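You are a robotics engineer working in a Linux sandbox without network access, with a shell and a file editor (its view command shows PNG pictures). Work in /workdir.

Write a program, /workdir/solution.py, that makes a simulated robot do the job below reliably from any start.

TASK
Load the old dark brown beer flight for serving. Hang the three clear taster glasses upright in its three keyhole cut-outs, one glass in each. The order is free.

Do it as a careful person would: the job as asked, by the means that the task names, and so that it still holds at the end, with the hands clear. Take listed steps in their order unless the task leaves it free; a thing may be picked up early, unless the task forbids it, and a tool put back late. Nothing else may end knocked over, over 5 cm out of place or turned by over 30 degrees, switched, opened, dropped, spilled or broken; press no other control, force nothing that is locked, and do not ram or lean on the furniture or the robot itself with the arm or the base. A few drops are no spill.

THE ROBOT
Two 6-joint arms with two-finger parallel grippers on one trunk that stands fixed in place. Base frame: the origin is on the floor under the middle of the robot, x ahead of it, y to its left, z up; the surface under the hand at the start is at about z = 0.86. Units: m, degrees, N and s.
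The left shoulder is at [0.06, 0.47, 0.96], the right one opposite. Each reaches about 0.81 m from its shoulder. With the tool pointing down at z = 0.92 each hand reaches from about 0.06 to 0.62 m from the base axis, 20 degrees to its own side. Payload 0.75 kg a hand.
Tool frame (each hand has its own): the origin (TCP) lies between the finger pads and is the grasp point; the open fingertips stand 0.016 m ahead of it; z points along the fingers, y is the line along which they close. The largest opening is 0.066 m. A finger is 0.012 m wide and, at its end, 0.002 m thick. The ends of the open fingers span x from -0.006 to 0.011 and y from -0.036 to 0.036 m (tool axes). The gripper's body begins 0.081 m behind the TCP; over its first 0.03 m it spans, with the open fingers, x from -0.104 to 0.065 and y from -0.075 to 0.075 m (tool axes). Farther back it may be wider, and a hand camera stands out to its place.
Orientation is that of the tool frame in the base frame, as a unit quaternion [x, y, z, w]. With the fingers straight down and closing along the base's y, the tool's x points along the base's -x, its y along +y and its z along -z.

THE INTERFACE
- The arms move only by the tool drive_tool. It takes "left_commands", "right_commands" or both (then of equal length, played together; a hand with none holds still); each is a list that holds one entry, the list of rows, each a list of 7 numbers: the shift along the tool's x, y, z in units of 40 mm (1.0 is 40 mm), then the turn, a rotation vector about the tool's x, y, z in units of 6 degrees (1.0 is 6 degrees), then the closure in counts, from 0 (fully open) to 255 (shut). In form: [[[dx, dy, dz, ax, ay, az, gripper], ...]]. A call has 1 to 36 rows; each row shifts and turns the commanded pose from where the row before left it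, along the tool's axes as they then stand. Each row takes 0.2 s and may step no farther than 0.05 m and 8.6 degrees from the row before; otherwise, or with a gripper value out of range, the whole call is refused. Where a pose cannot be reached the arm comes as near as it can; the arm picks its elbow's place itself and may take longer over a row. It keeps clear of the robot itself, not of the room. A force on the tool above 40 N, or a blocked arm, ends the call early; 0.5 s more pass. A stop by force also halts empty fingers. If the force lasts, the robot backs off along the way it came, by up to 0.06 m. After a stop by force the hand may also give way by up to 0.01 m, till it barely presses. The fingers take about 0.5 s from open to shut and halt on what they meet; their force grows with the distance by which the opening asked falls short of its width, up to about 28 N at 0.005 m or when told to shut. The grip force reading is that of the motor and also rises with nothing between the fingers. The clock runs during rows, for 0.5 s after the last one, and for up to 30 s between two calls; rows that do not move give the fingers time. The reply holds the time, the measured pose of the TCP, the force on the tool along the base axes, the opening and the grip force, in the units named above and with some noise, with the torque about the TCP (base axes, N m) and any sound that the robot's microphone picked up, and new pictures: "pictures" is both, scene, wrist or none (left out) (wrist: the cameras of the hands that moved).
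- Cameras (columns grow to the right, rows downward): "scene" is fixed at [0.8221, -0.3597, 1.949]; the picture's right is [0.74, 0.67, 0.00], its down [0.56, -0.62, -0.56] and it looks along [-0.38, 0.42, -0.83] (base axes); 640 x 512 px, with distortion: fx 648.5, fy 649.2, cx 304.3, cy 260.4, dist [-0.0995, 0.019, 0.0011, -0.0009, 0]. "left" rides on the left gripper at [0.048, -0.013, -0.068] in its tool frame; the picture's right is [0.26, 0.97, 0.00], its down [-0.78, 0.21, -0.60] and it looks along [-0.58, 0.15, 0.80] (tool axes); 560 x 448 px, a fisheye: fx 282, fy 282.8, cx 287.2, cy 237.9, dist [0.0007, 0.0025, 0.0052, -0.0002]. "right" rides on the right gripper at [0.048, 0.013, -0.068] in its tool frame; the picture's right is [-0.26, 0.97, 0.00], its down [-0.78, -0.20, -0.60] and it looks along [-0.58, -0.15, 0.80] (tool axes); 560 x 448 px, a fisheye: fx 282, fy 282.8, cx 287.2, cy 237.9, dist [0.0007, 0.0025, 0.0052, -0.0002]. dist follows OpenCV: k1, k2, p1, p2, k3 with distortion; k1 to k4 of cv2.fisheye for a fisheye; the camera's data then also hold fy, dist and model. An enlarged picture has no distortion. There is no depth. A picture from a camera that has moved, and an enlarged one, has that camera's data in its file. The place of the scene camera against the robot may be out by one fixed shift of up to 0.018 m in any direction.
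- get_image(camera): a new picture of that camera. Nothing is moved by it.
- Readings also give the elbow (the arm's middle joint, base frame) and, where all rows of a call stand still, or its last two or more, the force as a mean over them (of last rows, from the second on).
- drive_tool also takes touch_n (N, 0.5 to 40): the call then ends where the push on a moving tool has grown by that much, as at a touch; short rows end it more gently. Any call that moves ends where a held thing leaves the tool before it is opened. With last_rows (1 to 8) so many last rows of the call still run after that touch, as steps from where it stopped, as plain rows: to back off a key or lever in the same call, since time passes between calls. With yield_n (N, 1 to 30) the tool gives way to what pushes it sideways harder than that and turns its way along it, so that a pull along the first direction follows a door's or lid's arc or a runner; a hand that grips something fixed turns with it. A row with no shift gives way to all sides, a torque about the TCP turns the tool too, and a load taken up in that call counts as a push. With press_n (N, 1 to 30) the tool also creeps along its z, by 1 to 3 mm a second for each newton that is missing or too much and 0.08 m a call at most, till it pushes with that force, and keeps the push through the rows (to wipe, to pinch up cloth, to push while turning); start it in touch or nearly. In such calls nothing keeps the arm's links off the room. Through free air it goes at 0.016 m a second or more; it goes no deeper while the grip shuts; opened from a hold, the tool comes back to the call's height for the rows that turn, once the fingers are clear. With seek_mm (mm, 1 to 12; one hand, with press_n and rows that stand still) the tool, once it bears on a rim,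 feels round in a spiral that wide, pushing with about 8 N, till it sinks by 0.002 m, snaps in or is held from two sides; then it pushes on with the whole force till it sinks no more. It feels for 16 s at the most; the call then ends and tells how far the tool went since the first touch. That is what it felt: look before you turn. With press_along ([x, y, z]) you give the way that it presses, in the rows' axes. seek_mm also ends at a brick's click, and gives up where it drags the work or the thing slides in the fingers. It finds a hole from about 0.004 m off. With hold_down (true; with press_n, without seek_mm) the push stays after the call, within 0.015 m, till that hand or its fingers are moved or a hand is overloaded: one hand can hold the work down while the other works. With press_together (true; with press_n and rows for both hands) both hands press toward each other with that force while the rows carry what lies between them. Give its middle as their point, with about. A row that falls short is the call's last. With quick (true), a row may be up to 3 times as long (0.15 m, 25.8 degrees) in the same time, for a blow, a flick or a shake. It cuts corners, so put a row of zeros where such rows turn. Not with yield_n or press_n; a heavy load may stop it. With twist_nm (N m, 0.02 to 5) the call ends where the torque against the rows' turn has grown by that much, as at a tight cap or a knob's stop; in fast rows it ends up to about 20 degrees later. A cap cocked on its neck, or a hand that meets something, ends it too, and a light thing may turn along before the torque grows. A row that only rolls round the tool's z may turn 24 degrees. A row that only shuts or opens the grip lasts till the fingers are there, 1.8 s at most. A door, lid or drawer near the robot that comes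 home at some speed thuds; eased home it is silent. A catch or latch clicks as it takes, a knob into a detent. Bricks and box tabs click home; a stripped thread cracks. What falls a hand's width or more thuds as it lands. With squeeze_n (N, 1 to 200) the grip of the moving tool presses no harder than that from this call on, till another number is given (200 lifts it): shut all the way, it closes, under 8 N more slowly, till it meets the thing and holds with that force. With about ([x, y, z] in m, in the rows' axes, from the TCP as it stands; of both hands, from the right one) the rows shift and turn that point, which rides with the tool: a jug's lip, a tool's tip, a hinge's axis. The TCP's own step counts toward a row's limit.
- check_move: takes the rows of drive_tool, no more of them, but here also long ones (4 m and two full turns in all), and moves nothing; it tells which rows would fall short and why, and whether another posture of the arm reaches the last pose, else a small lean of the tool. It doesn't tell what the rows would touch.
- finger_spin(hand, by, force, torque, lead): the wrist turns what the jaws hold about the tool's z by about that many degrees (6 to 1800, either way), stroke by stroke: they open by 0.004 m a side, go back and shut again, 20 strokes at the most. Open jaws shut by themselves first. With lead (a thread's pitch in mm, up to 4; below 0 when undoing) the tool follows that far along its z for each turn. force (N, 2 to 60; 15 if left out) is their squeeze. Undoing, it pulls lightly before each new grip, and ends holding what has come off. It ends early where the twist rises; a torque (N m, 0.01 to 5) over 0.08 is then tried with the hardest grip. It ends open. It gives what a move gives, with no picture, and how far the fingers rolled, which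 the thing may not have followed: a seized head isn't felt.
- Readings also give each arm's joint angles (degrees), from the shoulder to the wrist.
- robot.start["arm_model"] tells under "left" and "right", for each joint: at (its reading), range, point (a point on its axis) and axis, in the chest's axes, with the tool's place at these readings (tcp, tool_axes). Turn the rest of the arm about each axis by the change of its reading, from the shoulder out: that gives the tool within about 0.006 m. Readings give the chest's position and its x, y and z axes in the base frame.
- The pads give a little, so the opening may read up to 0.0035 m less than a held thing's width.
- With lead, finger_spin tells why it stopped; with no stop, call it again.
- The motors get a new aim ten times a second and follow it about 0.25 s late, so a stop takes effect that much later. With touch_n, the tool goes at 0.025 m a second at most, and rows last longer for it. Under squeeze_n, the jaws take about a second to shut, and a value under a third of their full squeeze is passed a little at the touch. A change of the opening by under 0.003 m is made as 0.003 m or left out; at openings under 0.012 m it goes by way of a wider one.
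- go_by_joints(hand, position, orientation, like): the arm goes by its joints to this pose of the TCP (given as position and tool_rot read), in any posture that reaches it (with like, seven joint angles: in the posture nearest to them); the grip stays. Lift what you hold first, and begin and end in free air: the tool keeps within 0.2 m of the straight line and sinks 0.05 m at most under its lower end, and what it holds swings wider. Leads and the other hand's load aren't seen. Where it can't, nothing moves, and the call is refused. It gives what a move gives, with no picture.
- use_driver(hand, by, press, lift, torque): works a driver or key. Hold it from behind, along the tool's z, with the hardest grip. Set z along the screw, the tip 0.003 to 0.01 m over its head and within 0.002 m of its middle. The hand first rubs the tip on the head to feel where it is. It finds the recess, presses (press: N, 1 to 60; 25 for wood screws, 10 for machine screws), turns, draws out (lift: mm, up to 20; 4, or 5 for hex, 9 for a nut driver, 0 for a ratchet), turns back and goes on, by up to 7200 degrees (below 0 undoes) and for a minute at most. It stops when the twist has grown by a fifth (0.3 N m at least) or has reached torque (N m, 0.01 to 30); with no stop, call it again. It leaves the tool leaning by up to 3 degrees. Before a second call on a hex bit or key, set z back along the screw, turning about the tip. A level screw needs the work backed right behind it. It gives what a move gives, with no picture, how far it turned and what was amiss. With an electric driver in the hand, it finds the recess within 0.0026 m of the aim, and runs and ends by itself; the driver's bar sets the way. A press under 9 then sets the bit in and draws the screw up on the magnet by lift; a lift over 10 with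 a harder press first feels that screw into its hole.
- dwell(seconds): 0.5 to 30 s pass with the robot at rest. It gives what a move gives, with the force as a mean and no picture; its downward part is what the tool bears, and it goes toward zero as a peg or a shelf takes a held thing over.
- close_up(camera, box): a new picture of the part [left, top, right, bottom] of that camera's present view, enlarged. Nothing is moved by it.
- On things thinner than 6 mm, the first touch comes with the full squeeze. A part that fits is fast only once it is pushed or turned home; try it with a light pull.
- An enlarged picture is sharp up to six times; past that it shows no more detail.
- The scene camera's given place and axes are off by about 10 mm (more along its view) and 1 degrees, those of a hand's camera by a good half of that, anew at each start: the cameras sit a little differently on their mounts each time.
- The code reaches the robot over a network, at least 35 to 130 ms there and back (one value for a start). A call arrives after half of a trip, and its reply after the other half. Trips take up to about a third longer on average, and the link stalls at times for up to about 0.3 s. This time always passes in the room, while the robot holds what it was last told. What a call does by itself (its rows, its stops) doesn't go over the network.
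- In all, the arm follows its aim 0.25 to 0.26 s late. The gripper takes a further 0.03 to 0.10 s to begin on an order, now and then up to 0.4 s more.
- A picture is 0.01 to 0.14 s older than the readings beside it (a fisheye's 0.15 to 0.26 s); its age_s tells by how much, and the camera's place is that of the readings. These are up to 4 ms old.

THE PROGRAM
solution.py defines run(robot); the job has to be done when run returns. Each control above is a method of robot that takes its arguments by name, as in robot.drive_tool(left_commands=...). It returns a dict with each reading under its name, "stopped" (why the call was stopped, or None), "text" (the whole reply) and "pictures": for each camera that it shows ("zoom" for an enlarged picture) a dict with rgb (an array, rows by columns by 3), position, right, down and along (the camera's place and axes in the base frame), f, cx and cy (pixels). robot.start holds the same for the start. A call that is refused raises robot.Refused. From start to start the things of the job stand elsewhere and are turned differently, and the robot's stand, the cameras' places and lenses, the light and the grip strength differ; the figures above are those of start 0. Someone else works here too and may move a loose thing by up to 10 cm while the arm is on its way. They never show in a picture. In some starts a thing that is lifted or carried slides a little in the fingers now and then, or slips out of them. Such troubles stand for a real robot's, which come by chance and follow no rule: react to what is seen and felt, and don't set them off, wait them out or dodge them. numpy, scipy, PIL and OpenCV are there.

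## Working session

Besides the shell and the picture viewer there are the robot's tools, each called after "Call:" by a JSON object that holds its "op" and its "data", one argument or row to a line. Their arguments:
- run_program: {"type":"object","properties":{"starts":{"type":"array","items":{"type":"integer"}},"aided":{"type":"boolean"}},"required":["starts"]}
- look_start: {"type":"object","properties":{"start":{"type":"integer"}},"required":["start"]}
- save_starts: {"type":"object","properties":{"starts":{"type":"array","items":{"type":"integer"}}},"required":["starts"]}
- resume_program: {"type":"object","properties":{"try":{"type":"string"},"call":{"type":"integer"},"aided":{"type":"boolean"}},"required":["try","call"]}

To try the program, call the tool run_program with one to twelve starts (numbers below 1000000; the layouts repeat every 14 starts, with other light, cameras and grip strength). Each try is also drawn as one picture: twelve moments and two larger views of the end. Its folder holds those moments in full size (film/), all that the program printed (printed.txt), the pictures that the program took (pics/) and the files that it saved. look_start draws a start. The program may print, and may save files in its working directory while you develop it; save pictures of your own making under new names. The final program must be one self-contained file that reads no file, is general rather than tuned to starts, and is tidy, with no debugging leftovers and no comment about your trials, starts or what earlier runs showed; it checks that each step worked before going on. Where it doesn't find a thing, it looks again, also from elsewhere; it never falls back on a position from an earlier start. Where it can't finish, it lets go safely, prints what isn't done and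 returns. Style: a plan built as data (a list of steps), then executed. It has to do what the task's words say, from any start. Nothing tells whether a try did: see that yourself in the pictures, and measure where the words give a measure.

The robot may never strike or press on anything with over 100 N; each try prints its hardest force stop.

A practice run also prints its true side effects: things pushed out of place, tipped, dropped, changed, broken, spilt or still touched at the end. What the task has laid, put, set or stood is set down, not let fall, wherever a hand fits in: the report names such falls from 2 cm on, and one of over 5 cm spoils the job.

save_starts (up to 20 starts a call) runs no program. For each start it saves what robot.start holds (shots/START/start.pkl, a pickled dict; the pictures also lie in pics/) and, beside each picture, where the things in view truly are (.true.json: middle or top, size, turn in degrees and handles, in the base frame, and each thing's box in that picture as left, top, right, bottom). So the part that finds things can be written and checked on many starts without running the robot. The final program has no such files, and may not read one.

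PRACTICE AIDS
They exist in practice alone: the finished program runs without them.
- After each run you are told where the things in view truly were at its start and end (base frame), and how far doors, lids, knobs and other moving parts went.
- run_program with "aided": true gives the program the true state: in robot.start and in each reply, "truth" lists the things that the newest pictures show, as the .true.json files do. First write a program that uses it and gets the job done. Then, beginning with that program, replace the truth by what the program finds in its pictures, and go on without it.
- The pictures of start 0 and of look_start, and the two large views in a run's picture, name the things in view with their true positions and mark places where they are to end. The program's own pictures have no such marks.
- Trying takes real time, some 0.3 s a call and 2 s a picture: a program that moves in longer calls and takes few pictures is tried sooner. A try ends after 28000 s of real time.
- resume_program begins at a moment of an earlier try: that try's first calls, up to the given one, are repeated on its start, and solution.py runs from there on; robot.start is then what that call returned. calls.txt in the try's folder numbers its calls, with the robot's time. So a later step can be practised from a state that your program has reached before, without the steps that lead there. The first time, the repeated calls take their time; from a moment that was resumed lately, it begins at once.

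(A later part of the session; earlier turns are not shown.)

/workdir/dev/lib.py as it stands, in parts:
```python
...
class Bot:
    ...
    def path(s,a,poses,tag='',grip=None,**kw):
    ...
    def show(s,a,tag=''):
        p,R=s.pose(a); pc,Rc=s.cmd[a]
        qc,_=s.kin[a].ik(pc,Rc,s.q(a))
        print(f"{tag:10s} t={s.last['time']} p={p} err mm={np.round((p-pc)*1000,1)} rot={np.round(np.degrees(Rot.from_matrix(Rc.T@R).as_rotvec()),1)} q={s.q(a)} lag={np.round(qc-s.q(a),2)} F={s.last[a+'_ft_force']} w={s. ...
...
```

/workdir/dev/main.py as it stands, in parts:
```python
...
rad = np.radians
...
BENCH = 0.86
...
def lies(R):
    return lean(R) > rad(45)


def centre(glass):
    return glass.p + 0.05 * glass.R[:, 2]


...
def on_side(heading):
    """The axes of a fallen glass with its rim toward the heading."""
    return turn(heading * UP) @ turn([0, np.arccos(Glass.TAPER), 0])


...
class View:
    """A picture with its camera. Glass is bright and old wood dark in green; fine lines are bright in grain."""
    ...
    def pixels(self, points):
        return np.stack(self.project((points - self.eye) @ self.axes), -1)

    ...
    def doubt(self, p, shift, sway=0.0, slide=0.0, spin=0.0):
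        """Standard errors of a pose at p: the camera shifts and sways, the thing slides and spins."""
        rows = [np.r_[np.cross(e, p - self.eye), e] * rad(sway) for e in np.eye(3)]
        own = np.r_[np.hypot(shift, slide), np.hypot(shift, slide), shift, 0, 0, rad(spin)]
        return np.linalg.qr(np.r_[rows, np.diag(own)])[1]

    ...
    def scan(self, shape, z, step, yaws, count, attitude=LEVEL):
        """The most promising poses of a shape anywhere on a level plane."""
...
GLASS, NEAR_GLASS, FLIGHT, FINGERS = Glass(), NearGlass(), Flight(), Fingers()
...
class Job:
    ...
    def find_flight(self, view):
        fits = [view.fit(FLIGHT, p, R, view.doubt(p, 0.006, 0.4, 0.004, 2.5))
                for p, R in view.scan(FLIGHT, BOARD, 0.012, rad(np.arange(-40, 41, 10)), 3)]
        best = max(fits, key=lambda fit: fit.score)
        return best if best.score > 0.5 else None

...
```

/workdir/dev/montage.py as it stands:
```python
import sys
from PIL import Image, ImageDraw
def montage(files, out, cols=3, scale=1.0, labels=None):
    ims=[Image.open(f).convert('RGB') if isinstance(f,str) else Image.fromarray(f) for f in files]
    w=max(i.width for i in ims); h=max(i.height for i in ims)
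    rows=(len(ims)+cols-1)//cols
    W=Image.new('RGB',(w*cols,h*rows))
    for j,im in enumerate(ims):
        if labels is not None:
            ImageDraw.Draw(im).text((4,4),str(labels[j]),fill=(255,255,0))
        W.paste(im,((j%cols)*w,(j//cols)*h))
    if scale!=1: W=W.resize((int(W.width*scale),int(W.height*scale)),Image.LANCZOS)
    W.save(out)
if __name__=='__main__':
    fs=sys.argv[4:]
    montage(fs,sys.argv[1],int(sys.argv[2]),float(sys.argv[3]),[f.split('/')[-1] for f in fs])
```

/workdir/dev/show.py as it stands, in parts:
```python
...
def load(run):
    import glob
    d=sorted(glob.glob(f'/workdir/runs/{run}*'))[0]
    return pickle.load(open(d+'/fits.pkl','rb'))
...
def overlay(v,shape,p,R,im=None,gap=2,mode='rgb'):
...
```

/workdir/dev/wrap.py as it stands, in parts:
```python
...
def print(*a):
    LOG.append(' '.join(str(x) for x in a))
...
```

```bash
cd /workdir && P=runs/029_start2021/pics && python dev/montage.py /tmp/m.png 4 0.8 $P/032_left.png $P/037_left.png $P/051_left.png $P/063_left.png $P/065_left.png $P/073_left.png $P/076_left.png $P/079_left.png && cut -c1-200 runs/029_start2021/calls.txt | sed -n 1,80p
```

```text
1 2.0 s go_by_joints
2 8.2 s drive_tool
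3 9.9 s go_by_joints
4 16.1 s drive_tool
5 16.2 s get_image
6 27.1 s drive_tool
7 28.9 s drive_tool
8 29.0 s get_image
9 29.3 s get_image
10 38.0 s drive_tool
11 40.0 s drive_tool
12 47.8 s drive_tool
13 49.5 s drive_tool
14 49.6 s get_image
15 49.9 s get_image
16 58.6 s drive_tool
17 60.6 s drive_tool
18 60.6 s get_image
19 73.3 s close_up
20 73.8 s close_up
21 74.3 s close_up
22 81.1 s drive_tool
23 85.5 s drive_tool
24 85.5 s get_image
25 89.4 s drive_tool
26 90.6 s drive_tool
27 91.6 s drive_tool
28 91.7 s get_image
29 96.1 s drive_tool
30 100.5 s drive_tool
31 107.3 s drive_tool
32 107.4 s get_image
33 119.2 s close_up
34 119.6 s close_up
35 120.0 s close_up
36 126.5 s drive_tool
37 130.7 s drive_tool
38 131.0 s get_image
39 135.7 s drive_tool
40 142.3 s drive_tool
41 142.4 s get_image
42 155.4 s close_up
43 155.9 s close_up
44 156.4 s close_up
45 163.5 s drive_tool
46 167.7 s drive_tool
47 167.8 s get_image
48 171.8 s drive_tool
49 171.8 s get_image
50 175.3 s drive_tool
51 176.6 s drive_tool
52 177.8 s drive_tool
53 179.0 s drive_tool
54 180.3 s drive_tool
55 181.5 s drive_tool
56 181.5 s get_image
57 183.7 s drive_tool
58 185.1 s drive_tool
59 185.2 s get_image
60 188.4 s drive_tool
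61 188.4 s get_image
62 190.4 s drive_tool
63 191.2 s go_by_joints
64 198.2 s drive_tool
65 202.4 s drive_tool
66 209.2 s drive_tool
67 209.3 s get_image
68 221.4 s close_up
69 222.0 s close_up
70 222.4 s close_up
71 231.2 s drive_tool
72 232.9 s drive_tool
73 233.0 s get_image
74 235.4 s drive_tool
75 235.5 s get_image
76 238.7 s drive_tool
77 246.5 s drive_tool
78 248.1 s drive_tool
79 248.1 s get_image
80 260.0 s close_up
```

View /tmp/m.png

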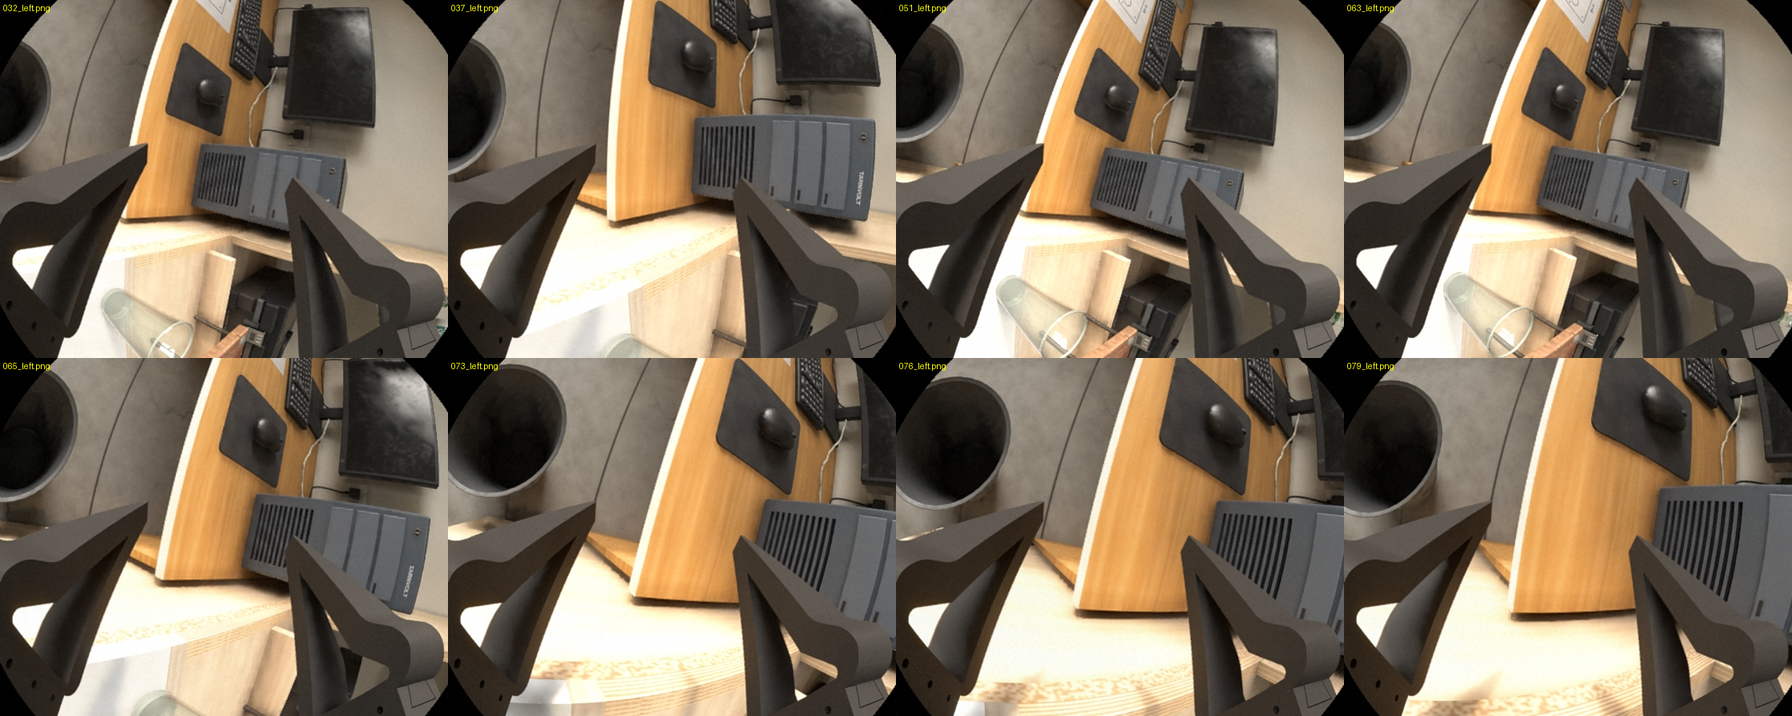

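```bash
cd /workdir && P=runs/029_start2021/pics && for n in 011 012 032 037 051 063 065 073 076 079 093 108; do python - <<E
import json,numpy as np
d=json.load(open('$P/${n}_left.json'))
print('$n', {k:(np.round(v,3).tolist() if isinstance(v,list) else v) for k,v in d.items() if k in('position','right','down','along')})
E
done; ls runs | tail -30; python dev/montage.py /tmp/m2.png 3 1.0 $P/007_scene.png $P/011_left.png $P/012_left.png $P/024_scene.png $P/093_left.png $P/108_left.png
```

```text
011 {'position': [0.224, 0.119, 1.165], 'right': [-0.084, 0.996, -0.008], 'down': [0.78, 0.07, 0.622], 'along': [0.621, 0.046, -0.783]}
012 {'position': [0.224, 0.119, 1.166], 'right': [-0.084, 0.996, -0.008], 'down': [0.78, 0.07, 0.622], 'along': [0.621, 0.046, -0.783]}
032 {'position': [0.372, 0.505, 1.072], 'right': [0.497, 0.169, 0.851], 'down': [0.049, -0.985, 0.167], 'along': [0.867, -0.042, -0.497]}
037 {'position': [0.426, 0.497, 0.974], 'right': [0.616, 0.054, 0.786], 'down': [-0.074, -0.989, 0.126], 'along': [0.784, -0.136, -0.605]}
051 {'position': [0.356, 0.49, 1.072], 'right': [0.484, 0.257, 0.837], 'down': [0.132, -0.966, 0.22], 'along': [0.865, 0.004, -0.501]}
063 {'position': [0.353, 0.489, 1.074], 'right': [0.476, 0.259, 0.84], 'down': [0.128, -0.966, 0.226], 'along': [0.87, -0.0, -0.493]}
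065 {'position': [0.42, 0.48, 0.968], 'right': [0.592, 0.212, 0.778], 'down': [0.096, -0.976, 0.193], 'along': [0.8, -0.039, -0.598]}
073 {'position': [0.501, 0.478, 0.935], 'right': [0.789, 0.266, 0.554], 'down': [0.194, -0.963, 0.186], 'along': [0.583, -0.039, -0.811]}
076 {'position': [0.525, 0.487, 0.931], 'right': [0.824, 0.232, 0.516], 'down': [0.18, -0.972, 0.15], 'along': [0.537, -0.031, -0.843]}
079 {'position': [0.552, 0.488, 0.918], 'right': [0.838, 0.177, 0.517], 'down': [0.125, -0.983, 0.134], 'along': [0.532, -0.048, -0.845]}
093 {'position': [0.272, 0.097, 1.092], 'right': [0.3, 0.946, -0.118], 'down': [0.398, -0.012, 0.917], 'along': [0.867, -0.322, -0.38]}
108 {'position': [0.278, 0.053, 1.09], 'right': [0.35, 0.929, -0.123], 'down': [0.396, -0.028, 0.918], 'along': [0.849, -0.37, -0.378]}
027_start46
027_start47
027_start49
027_start50
027_start51
027_start53
028_start2000
028_start2001
028_start2002
028_start2003
028_start2004
028_start2005
028_start2006
028_start2007
028_start2008
028_start2009
028_start2010
028_start2011
029_start2003
029_start2012
029_start2013
029_start2014
029_start2015
029_start2016
029_start2017
029_start2018
029_start2019
029_start2020
029_start2021
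029_start2023
```

View /tmp/m2.png

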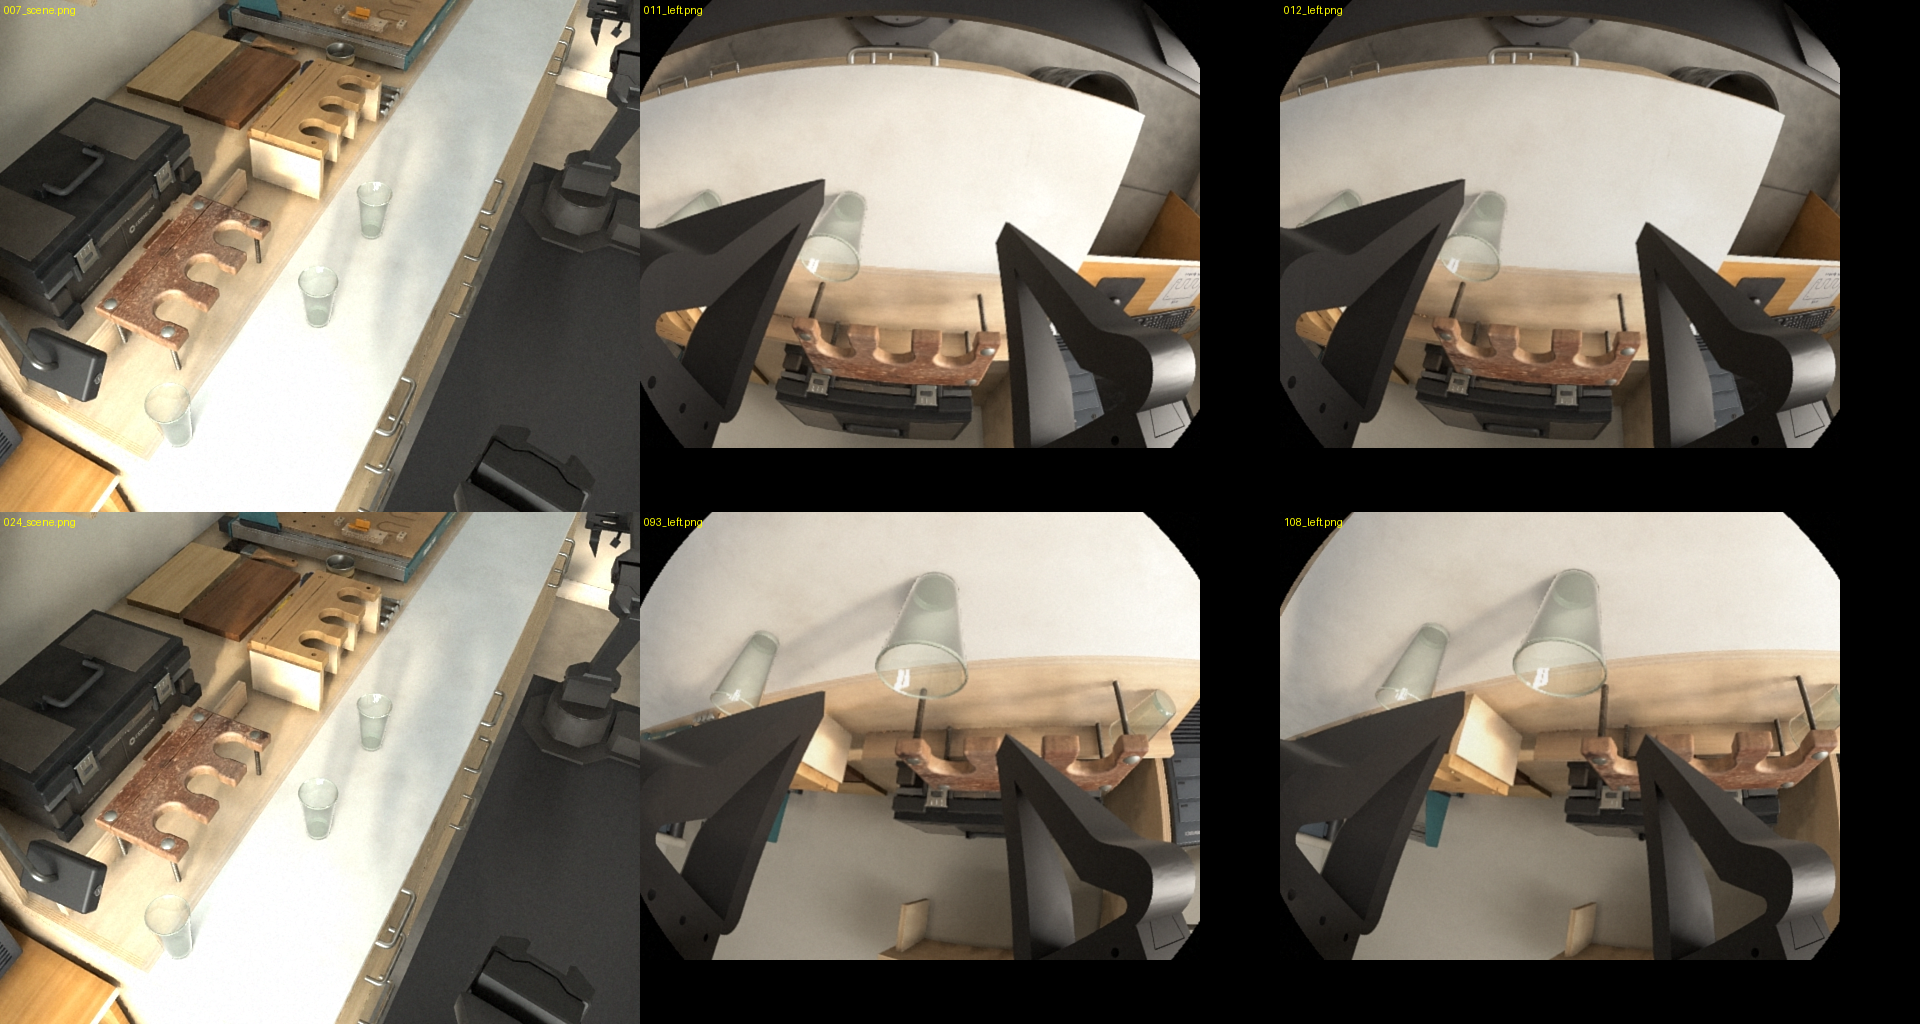

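```bash
cd /workdir && cat dev/t2003.py; cat dev/tjudge.py; cat dev/wrap.py; cat dev/stub.py; ls dev shots | head -150; nproc; free -g
```

```text
import sys,json,glob; sys.path.insert(0,'dev')
from main import *
import show
from montage import montage
from PIL import Image
np.set_printoptions(precision=3,suppress=True)
def pic(f):
    d=json.load(open(f+'.json')); d={k:np.array(v) if isinstance(v,list) else v for k,v in d.items()}; d['rgb']=np.array(Image.open(f+'.png').convert('RGB')); return d
D='runs/028_start2003/pics/'
v=View(pic(D+'007_scene'),np.zeros(3)); job=Job.__new__(Job); f=job.find_flight(v); shift=np.array([0.552,0.15,BOARD])-f.p; print('shift',shift)
v=View(pic(D+'024_scene'),shift); c=np.array([0.35,0.194,0.91]); ims=[]
for p,R in [*v.scan(GLASS, BENCH, 0.005, [0.0], 8),*v.scan(GLASS, BENCH + GLASS.OUTSIDE, 0.008, rad(np.arange(0, 360, 10)), 8, on_side(0.0))]:
    fit=v.fit(GLASS,p,R,v.doubt(p,0.006,0.35,0.002,4)); m=fit.p+0.05*fit.R[:,2]
    if not v.in_line(m,c): continue
    stands=lean(fit.R)<rad(45); print('stands' if stands else 'lies',fit.p,round(fit.score,3),end=' | ')
    for z in ('025','027','028'):
        w=View(pic(D+z+'_zoom'),shift); uv=w.pixels(c)
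        if norm(uv-w.size/2)>100: continue
        q=np.r_[fit.p[:2],BENCH+GLASS.OUTSIDE*(not stands)]
        g=w.fit(GLASS,q,LEVEL if stands else fit.R,w.doubt(q,0.006,0.35,0,2),3); print(z,g.p,round(g.score,3)); ims.append((stands,g.score,show.overlay(w,GLASS,g.p,g.R,gap=3)))
a=[max((i for i in ims if i[0]==s),key=lambda i:i[1]) for s in (True,False)]
montage([i[2] for i in a],'/tmp/m.png',2,1.0,[f'stands={i[0]} {i[1]:.2f}' for i in a])
"""replay the first survey of logged runs; print both readings of each glass"""
import sys,pickle,glob; sys.path.insert(0,'dev')
import numpy as np, main as M, show
np.set_printoptions(precision=3,suppress=True)
for d in sorted(sum((glob.glob(f'runs/{a}*/fits.pkl') for a in sys.argv[1:]),[])):
    F=[f for f in pickle.load(open(d,'rb')) if f['up']=='survey' and f['who']=='find_glasses' or f['who']=='sharpen']
    if not F: continue
    n0=F[0]['n']; v=show.view(F[0]); Z=[show.view(f) for f in F if n0<f['n']<n0+5 and 'dist' not in f['picture']]
    T=[t for t in F[0]['truth'] if 'glass' in t['name']]
    job=M.Job.__new__(M.Job); job.filled=set(); job.failures=[]
    job.scene=lambda p,view: min(Z,key=lambda z:M.norm(z.pixels(p)-z.size/2))
    log=[]; j0=M.Job.judge
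    def judge(view,fits):
        both=[j0(job,view,[f]) for f in fits]; log.append((fits,both)); return max(both,key=lambda f:f.score)
    job.judge=judge; found=[]; job.find_glasses(v,found); out=d[5:-9]
    for fits,both in log:
        b=max(both,key=lambda f:f.score); t=min(T,key=lambda t:M.norm(t['centre']-M.centre(b))); e=M.norm(t['centre']-M.centre(b))
        ok=(t['tilt']>45)==M.lies(b.R) and e<0.03; used=any(b is f for f in found)
        out+=' | '+('' if ok else 'WRONG ' if used else 'junk ')+' '.join(f"{'L' if M.lies(f.R) else 'S'}{f.score:.2f}>{g.score:.2f}" for f,g in zip(fits,both))
    print(out,flush=True)
import sys,pickle,time,traceback; sys.path.insert(0,'/workdir/dev')
import numpy as np, cv2
import main as M
np.set_printoptions(precision=1,suppress=True,linewidth=220)
KNOWN=('stopped','text','time','chest position','chest axes','truth','pictures','taken','stops so far')
import builtins
LOG=[]
def print(*a):
    LOG.append(' '.join(str(x) for x in a))
def loud(*a):
    print(*a); builtins.print(*a)
class Proxy:
    def __init__(s,r): s.r=r; s.start=r.start; s.Refused=r.Refused; s.n=0; s.things={}; s.truth=r.start.get('truth',[]); s.state=r.start; s.fits=[]; s.glasses=None
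    def __getattr__(s,name):
        def f(**kw):
            r=getattr(s.r,name)(**kw); s.n+=1
            if 'left_position' in r: s.state=r
            if 'truth' in r: s.truth=r['truth']
            if name!='close_up':
                for line in r['text'].split('\n'):
                    k=line.split(':')[0]
                    if line and k not in KNOWN and not k.startswith(('left_','right_','left joints','right joints','picture')): loud(f'  #{s.n} LINE',line[:160])
            return r
        return f
import os
KNOCK=os.path.exists('/workdir/dev/KNOCK')
def knock(P):
    """practice only: tip one glass over"""
    job=M.Job(P); rng=np.random.default_rng(int(abs(P.start['left_position'][0])*1e4+abs(P.start['right_position'][1])*1e4))
    G=[np.array(t['centre']) for t in P.truth if 'glass' in t['name']]
    hole=[np.array(t['centre'])-[0.031,0,0] for t in P.truth if t['name']=='old beer flight'][0]
    for arm in job.arms: arm.leap(arm.post(0.27,10,70)); arm.park()
    while True:
        k=rng.integers(len(G)); a=rng.uniform(0,2*np.pi); d=M.ring(a); g=G[k]; arm=min(job.arms,key=lambda A:M.norm(A.shoulder-g))
        end=g+0.13*d; rel=end-hole
        if rel[1]>0.24 or rel[0]<-0.28 or (rel[0]>-0.1) or any(M.norm(g+t*d-o)<0.085 for t in (-0.06,0.05,0.1,0.14) for j,o in enumerate(G) if j!=k): continue
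        b=arm.bearing(g); poses=[M.stance(g+t*d,b,M.rad(60),0.0,z) for t,z in ((-0.07,1.03),(-0.07,0.962),(0.012,0.962),(0.012,1.03))]
        if max(M.norm(arm.wrist(p)) for p in poses)<0.58: break
    loud('KNOCK',g,round(np.degrees(a)))
    arm.jaws(255); arm.travel(poses[0]); arm.move(poses[1],step=0.012); arm.move(poses[2],step=0.012); arm.move(poses[3],step=0.012); arm.jaws(0); arm.park()
    P.get_image(camera='scene'); loud('NOW',[(t['centre'],t['tilt']) for t in P.truth if 'glass' in t['name']])
    P.start=dict(P.state,arm_model=P.start['arm_model'])
def run(robot):
    P=Proxy(robot); fit0=M.View.fit
    def fit(v,shape,p,R,doubt,*a,**k):
        f=fit0(v,shape,p,R,doubt,*a,**k); who=sys._getframe(1).f_code.co_name; up=sys._getframe(2).f_code.co_name
        name=type(shape).__name__; out=f"  #{P.n} t={P.state['time']} {up}/{who} {name[-6:]} s={f.score:.2f} d={(f.p-p)*1000} tilt={np.degrees(f.R[:2,2])}"
        if 'Glass' in name:
            T=[t for t in P.truth if 'glass' in t['name']]
            if T:
                c=f.p+0.0525*f.R[:,2]; t=min(T,key=lambda t:np.linalg.norm(t['centre']-c))
                out+=f" E={(c-t['centre'])*1000} true={t['centre']} {t['tilt']}"
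        if name=='Flight':
            for t in P.truth:
                if t['name']=='old beer flight':
                    Rt=M.turn(np.radians(t['yaw']+90)*M.UP); out+=f" E={(f.p-np.r_[t['centre'][:2],0.969]+Rt@[0.031,0,0])*1000} true={t['centre'][:2]} {t['yaw']}"
        if who=='see_load': out+=f" w={[P.state[x+'_width'] for x in ('left','right')]}"
        if not (who in('find_flight','<listcomp>') and f.score<0.48 or who=='find_glasses' and f.score<0.36): print(out)
        P.fits.append(dict(n=P.n,who=who,up=up,shape=name,picture=v.picture,eye=v.eye,axes=v.axes,p=p,R=R,doubt=doubt,args=(a,k),fit=tuple(f),truth=P.truth,state={k:x for k,x in P.state.items() if k not in('pictures','text','truth','arm_model')}))
        return f
    M.View.fit=fit
    move0=M.Arm.move
    def move(A,*g,**k):
        n=P.n; move0(A,*g,**k)
        if k.get('within') or k.get('step',1)<0.007: print(f"     move {A.side} calls={P.n-n} miss={(A.pose()[0]-g[-1][0])*1000} w={P.state[A.side+'_width']} J={P.state[A.side+'_joint angles'][4:]} F={P.state[A.side+'_ft_force']}")
    M.Arm.move=move
    plan0=M.Planner.plan
    def plan(pl):
        t=time.time(); steps=plan0(pl)
        print('PLAN',f'{time.time()-t:.1f}s',np.round(pl.job.flight[0]*1000),'shift',pl.job.scene_shift*1000,'mounts',[a.mount*1000 for a in pl.job.arms])
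        for s in steps:
            if s.heading is not None: print('    ',s.action,s.arm.side,np.round(np.array(s.place)*1000) if not np.isscalar(s.place) else s.place,round(np.degrees(s.heading)),round(np.degrees(s.pitch)),*([round(np.degrees(s.roll)),s.draw] if s.draw is not None else []))
        return steps
    M.Planner.plan=plan
    for name in ('fetch','hang','stand','lower','check','take','pick_up'):
        def wrap(f,name):
            def g(job,step,*a):
                (loud if name=='take' and step.action=='check' or name=='pick_up' else print)('STEP',name,step.arm.side,f'#{P.n}'); return f(job,step,*a)
            return g
        setattr(M.Job,name,wrap(getattr(M.Job,name),name))
    M.print=lambda *a: loud(f'#{P.n}',*a)
    if KNOCK: knock(P)
    try: M.run(P)
    finally:
        pickle.dump(P.fits,open('fits.pkl','wb')); open('log.txt','w').write('\n'.join(LOG)+'\n')
import sys; sys.path.insert(0,'/workdir/dev')
from wrap import run
dev:
__pycache__
aim.py
aim2.py
aim3.py
aim4.py
arm.py
balls.py
bench.py
bench2.py
bench3.py
c1.py
c2.py
e1.py
e2.py
e3.py
fit1.py
forces.py
geo.py
letgo.py
lib.py
main.py
main_v1.py
main_v10.py
main_v11.py
main_v2.py
main_v3.py
main_v4.py
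main_v5.py
main_v6.py
main_v7.py
main_v8.py
main_v9.py
montage.py
moves.py
near.py
near2.py
obst.py
obst2.py
old_aided.py
show.py
stub.py
summ.py
t1.py
t10.py
t2.py
t2003.py
t3.py
t36.py
t4.py
t5.py
t6.py
t7.py
t8.py
t9.py
tcover.py
tfall.py
tilts.py
tilts2.py
tjudge.py
tmem.py
tplan.py
tsame.py
view1.py
view2.py
view3.py
vis.py
wall.py
wrap.py

shots:
0
1
10
11
12
13
14
15
16
17
18
19
2
20
21
22
23
24
25
26
27
28
29
3
30
31
32
33
34
35
36
37
38
39
4
40
41
42
43
44
45
46
47
48
49
5
50
51
52
53
6
7
8
9
2
               total        used        free      shared  buff/cache   available
Mem:               3           0           3           0           0           3
Swap:              0           0           0
```

```bash
cd /workdir && P=runs/029_start2021/pics; python dev/montage.py /tmp/m3.png 3 1.0 $P/025_zoom.png $P/027_zoom.png $P/028_zoom.png; cat $P/025_zoom.json
```

```text
{"position": [0.0933, 0.654, 1.8146], "right": [-0.8798, -0.4753, 0.0], "down": [-0.3625, 0.671, -0.6468], "along": [0.3074, -0.569, -0.7627], "f": 2903.4, "cx": 1410.3, "cy": -653.0, "age_s": 0.051}
```

View /tmp/m3.png

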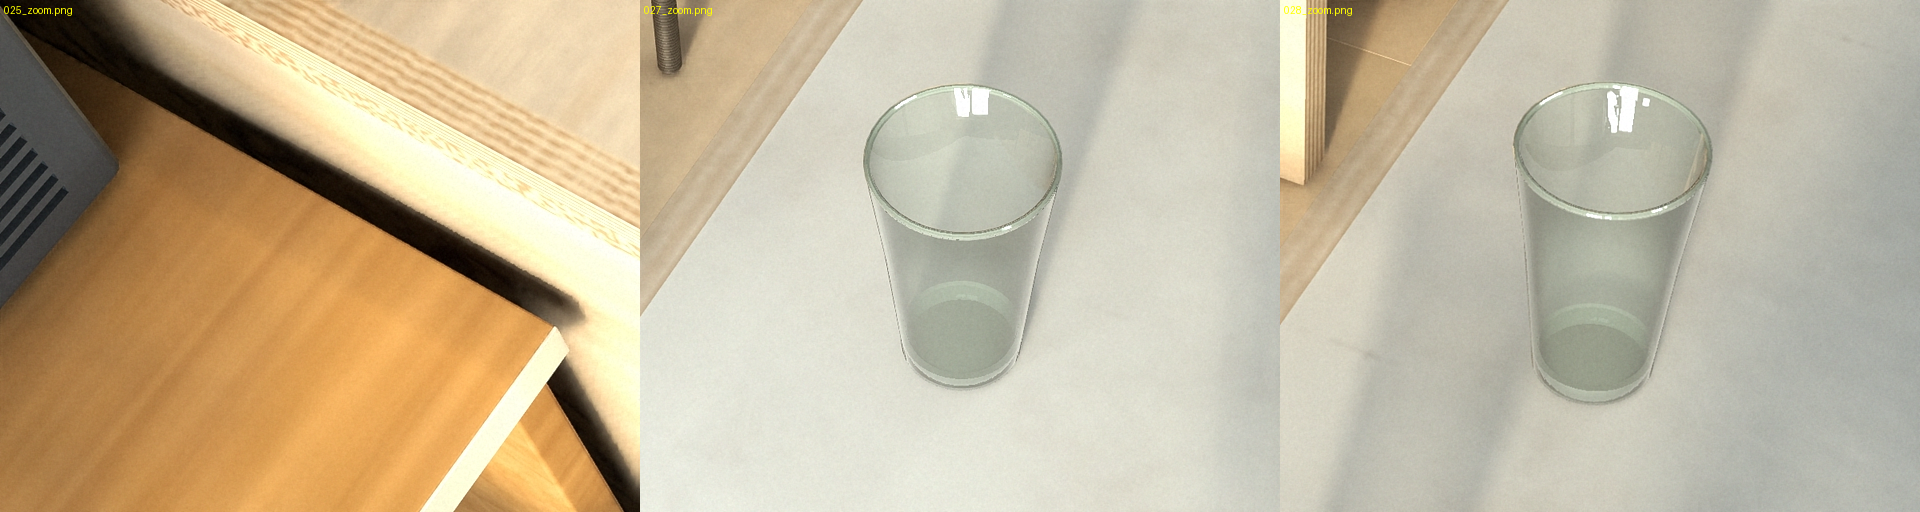

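```bash
cd /workdir && cat dev/show.py; cat > dev/t2021.py <<'E'
import sys,json,glob; sys.path.insert(0,'dev')
from main import *
import show
from montage import montage
from PIL import Image
np.set_printoptions(precision=3,suppress=True)
def pic(f):
    d=json.load(open(f+'.json')); d={k:np.array(v) if isinstance(v,list) else v for k,v in d.items()}; d['rgb']=np.array(Image.open(f+'.png').convert('RGB')); return d
D='runs/029_start2021/pics/'
v=View(pic(D+'007_scene'),np.zeros(3)); job=Job.__new__(Job); f=job.find_flight(v); print(f); shift=np.zeros(3)
v=View(pic(D+'024_scene'),shift); ims=[]
fits=[v.fit(GLASS,p,R,v.doubt(p,0.006,0.35,0.002,4)) for p,R in [*v.scan(GLASS, BENCH, 0.005, [0.0], 8),*v.scan(GLASS, BENCH + GLASS.OUTSIDE, 0.008, rad(np.arange(0, 360, 10)), 8, on_side(0.0))]]
for fit in sorted(fits,key=lambda f:-f.score):
    print('lies' if lies(fit.R) else 'stands',fit.p,round(fit.score,3),v.pixels(centre(fit)))
fit=max([f for f in fits if lies(f.R) and f.p[1]>0.4],key=lambda f:f.score)
w=View(pic(D+'025_zoom'),shift); q=np.r_[fit.p[:2],BENCH+GLASS.OUTSIDE]
g=w.fit(GLASS,q,fit.R,w.doubt(q,0.006,0.35,0,2),3); print(g.p,g.score)
montage([show.overlay(v,GLASS,fit.p,fit.R),show.overlay(w,GLASS,g.p,g.R,gap=3),np.uint8(np.clip(128+w.layers['green']*1500,0,255))[...,None].repeat(3,2)],'/tmp/m.png',3,1.0,['a','b','c'])
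E
python dev/t2021.py
```

```text
"""show.py run n [n...]: overlays of the fits made at these call numbers"""
import sys,pickle; sys.path.insert(0,'/workdir/dev')
import numpy as np, cv2, os
import main as M
from montage import montage
def load(run):
    import glob
    d=sorted(glob.glob(f'/workdir/runs/{run}*'))[0]
    return pickle.load(open(d+'/fits.pkl','rb'))
def view(f):
    v=M.View(f['picture'],f['eye']-f['picture']['position']); v.axes=f.get('axes',v.axes); return v
def overlay(v,shape,p,R,im=None,gap=2,mode='rgb'):
    if im is None:
        if mode=='rgb': im=v.picture['rgb'].copy()
        else:
            g=cv2.GaussianBlur(v.layers['green'],(0,0),0.8)
            im=np.repeat(np.clip(128+(g-np.median(g))*1500,0,255).astype(np.uint8)[...,None],3,-1)
    eye=((v.eye-p)@R)[None,None].astype(np.float32)
    for layer,c,b,d in shape.probes(eye,gap/v.picture['f']):
        L=cv2.GaussianBlur(v.layers[layer],(0,0),0.6*gap)
        ub,ud=(v.pixels(x[0]@R.T+p).astype(np.float32) for x in (b,d))
        s=np.nan_to_num(np.tanh((cv2.remap(L,ub[None,:,0],ub[None,:,1],cv2.INTER_LINEAR,borderValue=np.nan)-cv2.remap(L,ud[None,:,0],ud[None,:,1],cv2.INTER_LINEAR,borderValue=np.nan))/c))[0]
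        for uv,x in zip((ub+ud)/2,s):
            if np.abs(uv).max()<3000: cv2.circle(im,tuple(np.round(uv*16).astype(int)),24,(0,255,0) if x>0.4 else (255,0,0) if x<-0.2 else (0,80,255),-1,cv2.LINE_AA,4)
    return im
if __name__=='__main__':
    F=load(sys.argv[1]); mode='green' if 'g' in sys.argv else 'rgb'; ns=[int(a) for a in sys.argv[2:] if a.isdigit()]; ims=[]; lab=[]
    for n in ns:
        im=None; l=str(n)
        for f in F:
            if f['n']==n:
                im=overlay(view(f),getattr(M,f['shape'])(),*f['fit'][1:],im=im,mode=mode); l+=f" {f['who']} {f['fit'][0]:.2f}"
        if im is not None: ims.append(im); lab.append(l)
    if os.path.exists('/tmp/m.png'): os.remove('/tmp/m.png')
    montage(ims,'/tmp/m.png',min(3,len(ims)),1.0,lab)
Fit(score=np.float32(0.78143567), p=array([0.58 , 0.121, 0.968]), R=array([[ 1.   , -0.017,  0.003],
       [ 0.017,  1.   , -0.002],
       [-0.003,  0.002,  1.   ]]))
lies [0.641 0.546 0.867] 0.584 [ 42.619 459.9  ]
stands [0.396 0.045 0.856] 0.581 [317.43  300.169]
lies [0.553 0.55  0.863] 0.577 [ 83.358 489.494]
stands [ 0.4   -0.194  0.856] 0.523 [372.213 213.047]
lies [ 0.733 -0.308  0.888] 0.513 [271.178 145.374]
lies [ 0.645 -0.348  0.88 ] 0.425 [284.418 149.498]
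lies [ 0.784 -0.499  0.878] 0.397 [280.776  99.935]
lies [ 0.664 -0.278  0.869] 0.387 [281.454 172.97 ]
lies [0.642 0.067 0.878] 0.374 [185.78  285.345]
lies [ 0.572 -0.578  0.877] 0.362 [367.177 107.636]
stands [0.607 0.151 0.851] 0.347 [183.397 298.56 ]
stands [0.589 0.409 0.859] 0.335 [ 96.092 417.896]
stands [0.737 0.189 0.85 ] 0.334 [113.069 286.102]
stands [ 0.64  -0.345  0.861] 0.33 [301.532 131.392]
stands [ 0.745 -0.358  0.857] 0.326 [263.766 116.282]
stands [ 0.657 -0.273  0.856] 0.3 [278.43  149.639]
[0.642 0.546 0.909] 0.43700364
```

View /tmp/m.png

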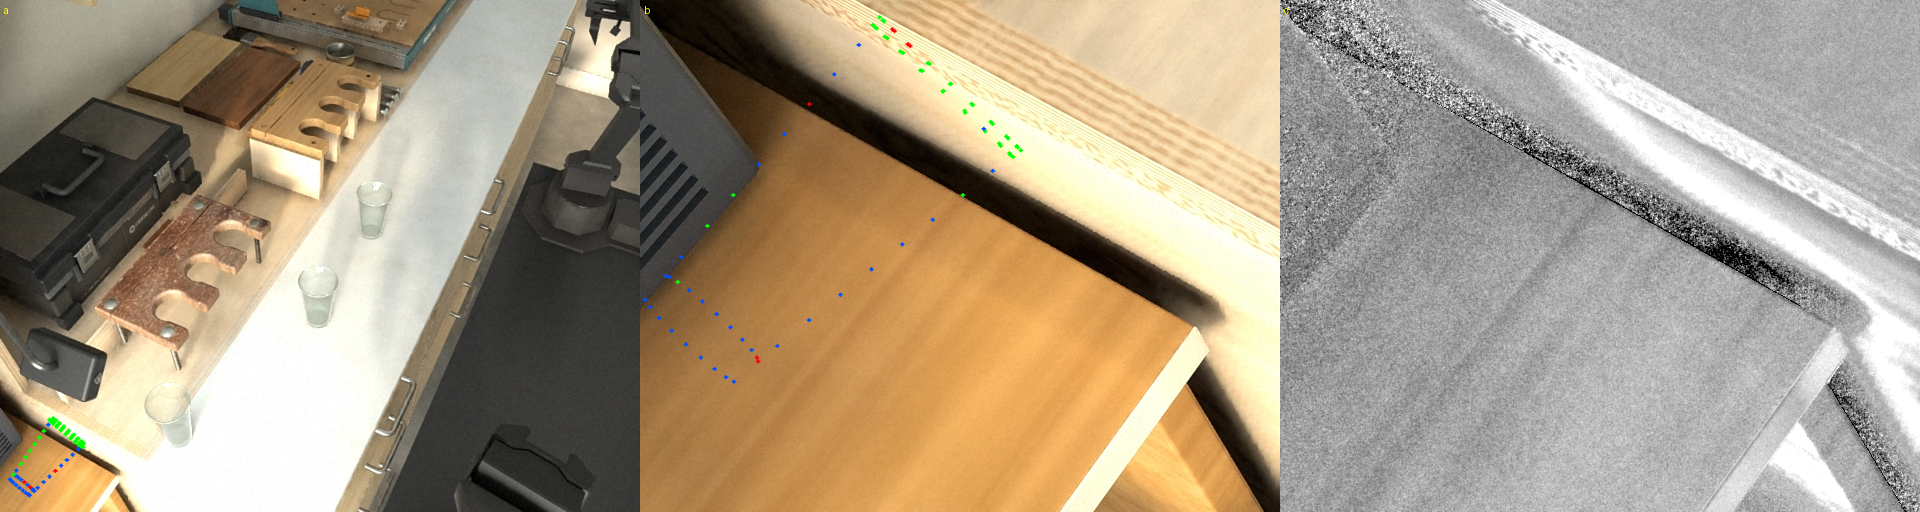

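Call:
{"op": "save_starts", "data": {
  "starts": [100,101,102,103,104,105,106,107,108,109,110,111,112,113,114,115,116,117,118,119]
}}

```text
shots/100: start.pkl, pics/000_scene.true.json, pics/000_right.true.json, pics/000_left.true.json
shots/101: start.pkl, pics/000_scene.true.json, pics/000_right.true.json, pics/000_left.true.json
shots/102: start.pkl, pics/000_scene.true.json, pics/000_right.true.json, pics/000_left.true.json
shots/103: start.pkl, pics/000_scene.true.json, pics/000_right.true.json, pics/000_left.true.json
shots/104: start.pkl, pics/000_scene.true.json, pics/000_right.true.json, pics/000_left.true.json
shots/105: start.pkl, pics/000_scene.true.json, pics/000_right.true.json, pics/000_left.true.json
shots/106: start.pkl, pics/000_scene.true.json, pics/000_right.true.json, pics/000_left.true.json
shots/107: start.pkl, pics/000_scene.true.json, pics/000_right.true.json, pics/000_left.true.json
shots/108: start.pkl, pics/000_scene.true.json, pics/000_right.true.json, pics/000_left.true.json
shots/109: start.pkl, pics/000_scene.true.json, pics/000_right.true.json, pics/000_left.true.json
shots/110: start.pkl, pics/000_scene.true.json, pics/000_right.true.json, pics/000_left.true.json
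shots/111: start.pkl, pics/000_scene.true.json, pics/000_right.true.json, pics/000_left.true.json
shots/112: start.pkl, pics/000_scene.true.json, pics/000_right.true.json, pics/000_left.true.json
shots/113: start.pkl, pics/000_scene.true.json, pics/000_right.true.json, pics/000_left.true.json
shots/114: start.pkl, pics/000_scene.true.json, pics/000_right.true.json, pics/000_left.true.json
shots/115: start.pkl, pics/000_scene.true.json, pics/000_right.true.json, pics/000_left.true.json
shots/116: start.pkl, pics/000_scene.true.json, pics/000_right.true.json, pics/000_left.true.json
shots/117: start.pkl, pics/000_scene.true.json, pics/000_right.true.json, pics/000_left.true.json
shots/118: start.pkl, pics/000_scene.true.json, pics/000_right.true.json, pics/000_left.true.json
shots/119: start.pkl, pics/000_scene.true.json, pics/000_right.true.json, pics/000_left.true.json
```

```bash
cd /workdir && cat > dev/tgreen.py <<'E'
import sys,json,glob; sys.path.insert(0,'dev')
from main import *
from montage import montage
from PIL import Image
rgb=np.array(Image.open('runs/029_start2021/pics/024_scene.png').convert('RGB'))
r,g,b=np.moveaxis(rgb.astype(np.float32),-1,0); light=(r+g+b)/3+25
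G=(g-(r+b)/2)/light
def im(G): 
    G=cv2.GaussianBlur(G,(0,0),0.8); return np.uint8(np.clip(128+(G-np.median(G))*2000,0,255))[...,None].repeat(3,2)
m=np.median(G)
w=np.clip((r-240)/10,0,1)
G2=G-w*np.maximum(G-m,0)
clip=np.uint8(np.stack([r>248,g>248,b>248],-1))*255
crop=lambda a:cv2.resize(a[300:512,0:265],None,fx=2.4,fy=2.4,interpolation=cv2.INTER_CUBIC)
montage([im(G),im(G2),clip,crop(im(G)),crop(im(G2)),crop(rgb)],'/tmp/m.png',3,1.0,['green','clamped','clipped','','',''])
print(m, rgb[470,200],rgb[410,168],rgb[430,178],rgb[400,130],rgb[440,130])
E
python dev/tgreen.py; ls shots/0 shots/0/pics; cat shots/5/pics/000_scene.true.json | head -c 1500
```

```text
0.02383863 [253 253 252] [250 241 206] [208 216 201] [255 249 207] [246 241 192]
shots/0:
pics
start.pkl

shots/0/pics:
000_left.json
000_left.png
000_left.true.json
000_right.json
000_right.png
000_right.true.json
000_scene.json
000_scene.png
000_scene.true.json
{"time_s": 0.0, "things": [{"name": "taster glass", "centre": [0.508, 0.336, 0.913], "size": [0.067, 0.065, 0.105], "yaw": -26.0, "tilt": 0, "foot_top_z": [0.86, 0.965], "box": [127, 354, 172, 419]}, {"name": "taster glass", "centre": [0.415, 0.034, 0.913], "size": [0.067, 0.065, 0.105], "yaw": 57.0, "tilt": 0, "foot_top_z": [0.86, 0.965], "box": [302, 282, 341, 343]}, {"name": "taster glass", "centre": [0.416, -0.205, 0.913], "size": [0.067, 0.065, 0.105], "yaw": 69.0, "tilt": 0, "foot_top_z": [0.86, 0.965], "box": [386, 216, 415, 273]}, {"name": "old beer flight third keyhole", "top": [0.601, 0.01, 0.906], "size": [0.054, 0.054], "yaw": -90.0}, {"name": "small-headed carriage bolt", "centre": [0.575, -0.033, 0.917], "size": [0.02, 0.019, 0.113], "yaw": -90.0, "tilt": 0, "foot_top_z": [0.86, 0.973], "box": [277, 229, 287, 273]}, {"name": "work light button",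 "centre": [0.51, 0.418, 1.153], "handles": [[0.508, 0.418, 1.153]], "moves": "slides", "axis": [1.0, 0.08, 0.0], "now": -0.0, "shut_open": [0.0, 0.002], "box": [68, 321, 78, 331]}, {"name": "old beer flight", "centre": [0.633, 0.1, 0.959], "size": [0.302, 0.162, 0.02], "yaw": -90.0, "tilt": 0, "foot_top_z": [0.949, 0.969], "box": [116, 198, 296, 331]}, {"name": "top tool drawer", "centre": [0.452, 0.069, 0.713], "handles": [[0.224, 0.069, 0.745]], "moves": "slides", "axis": [-1.0, 0.0, 0.0], "now": 0.0, "shut_open": [0.0, 0.36], "box": [273, 329, 462, 534]}]}
```

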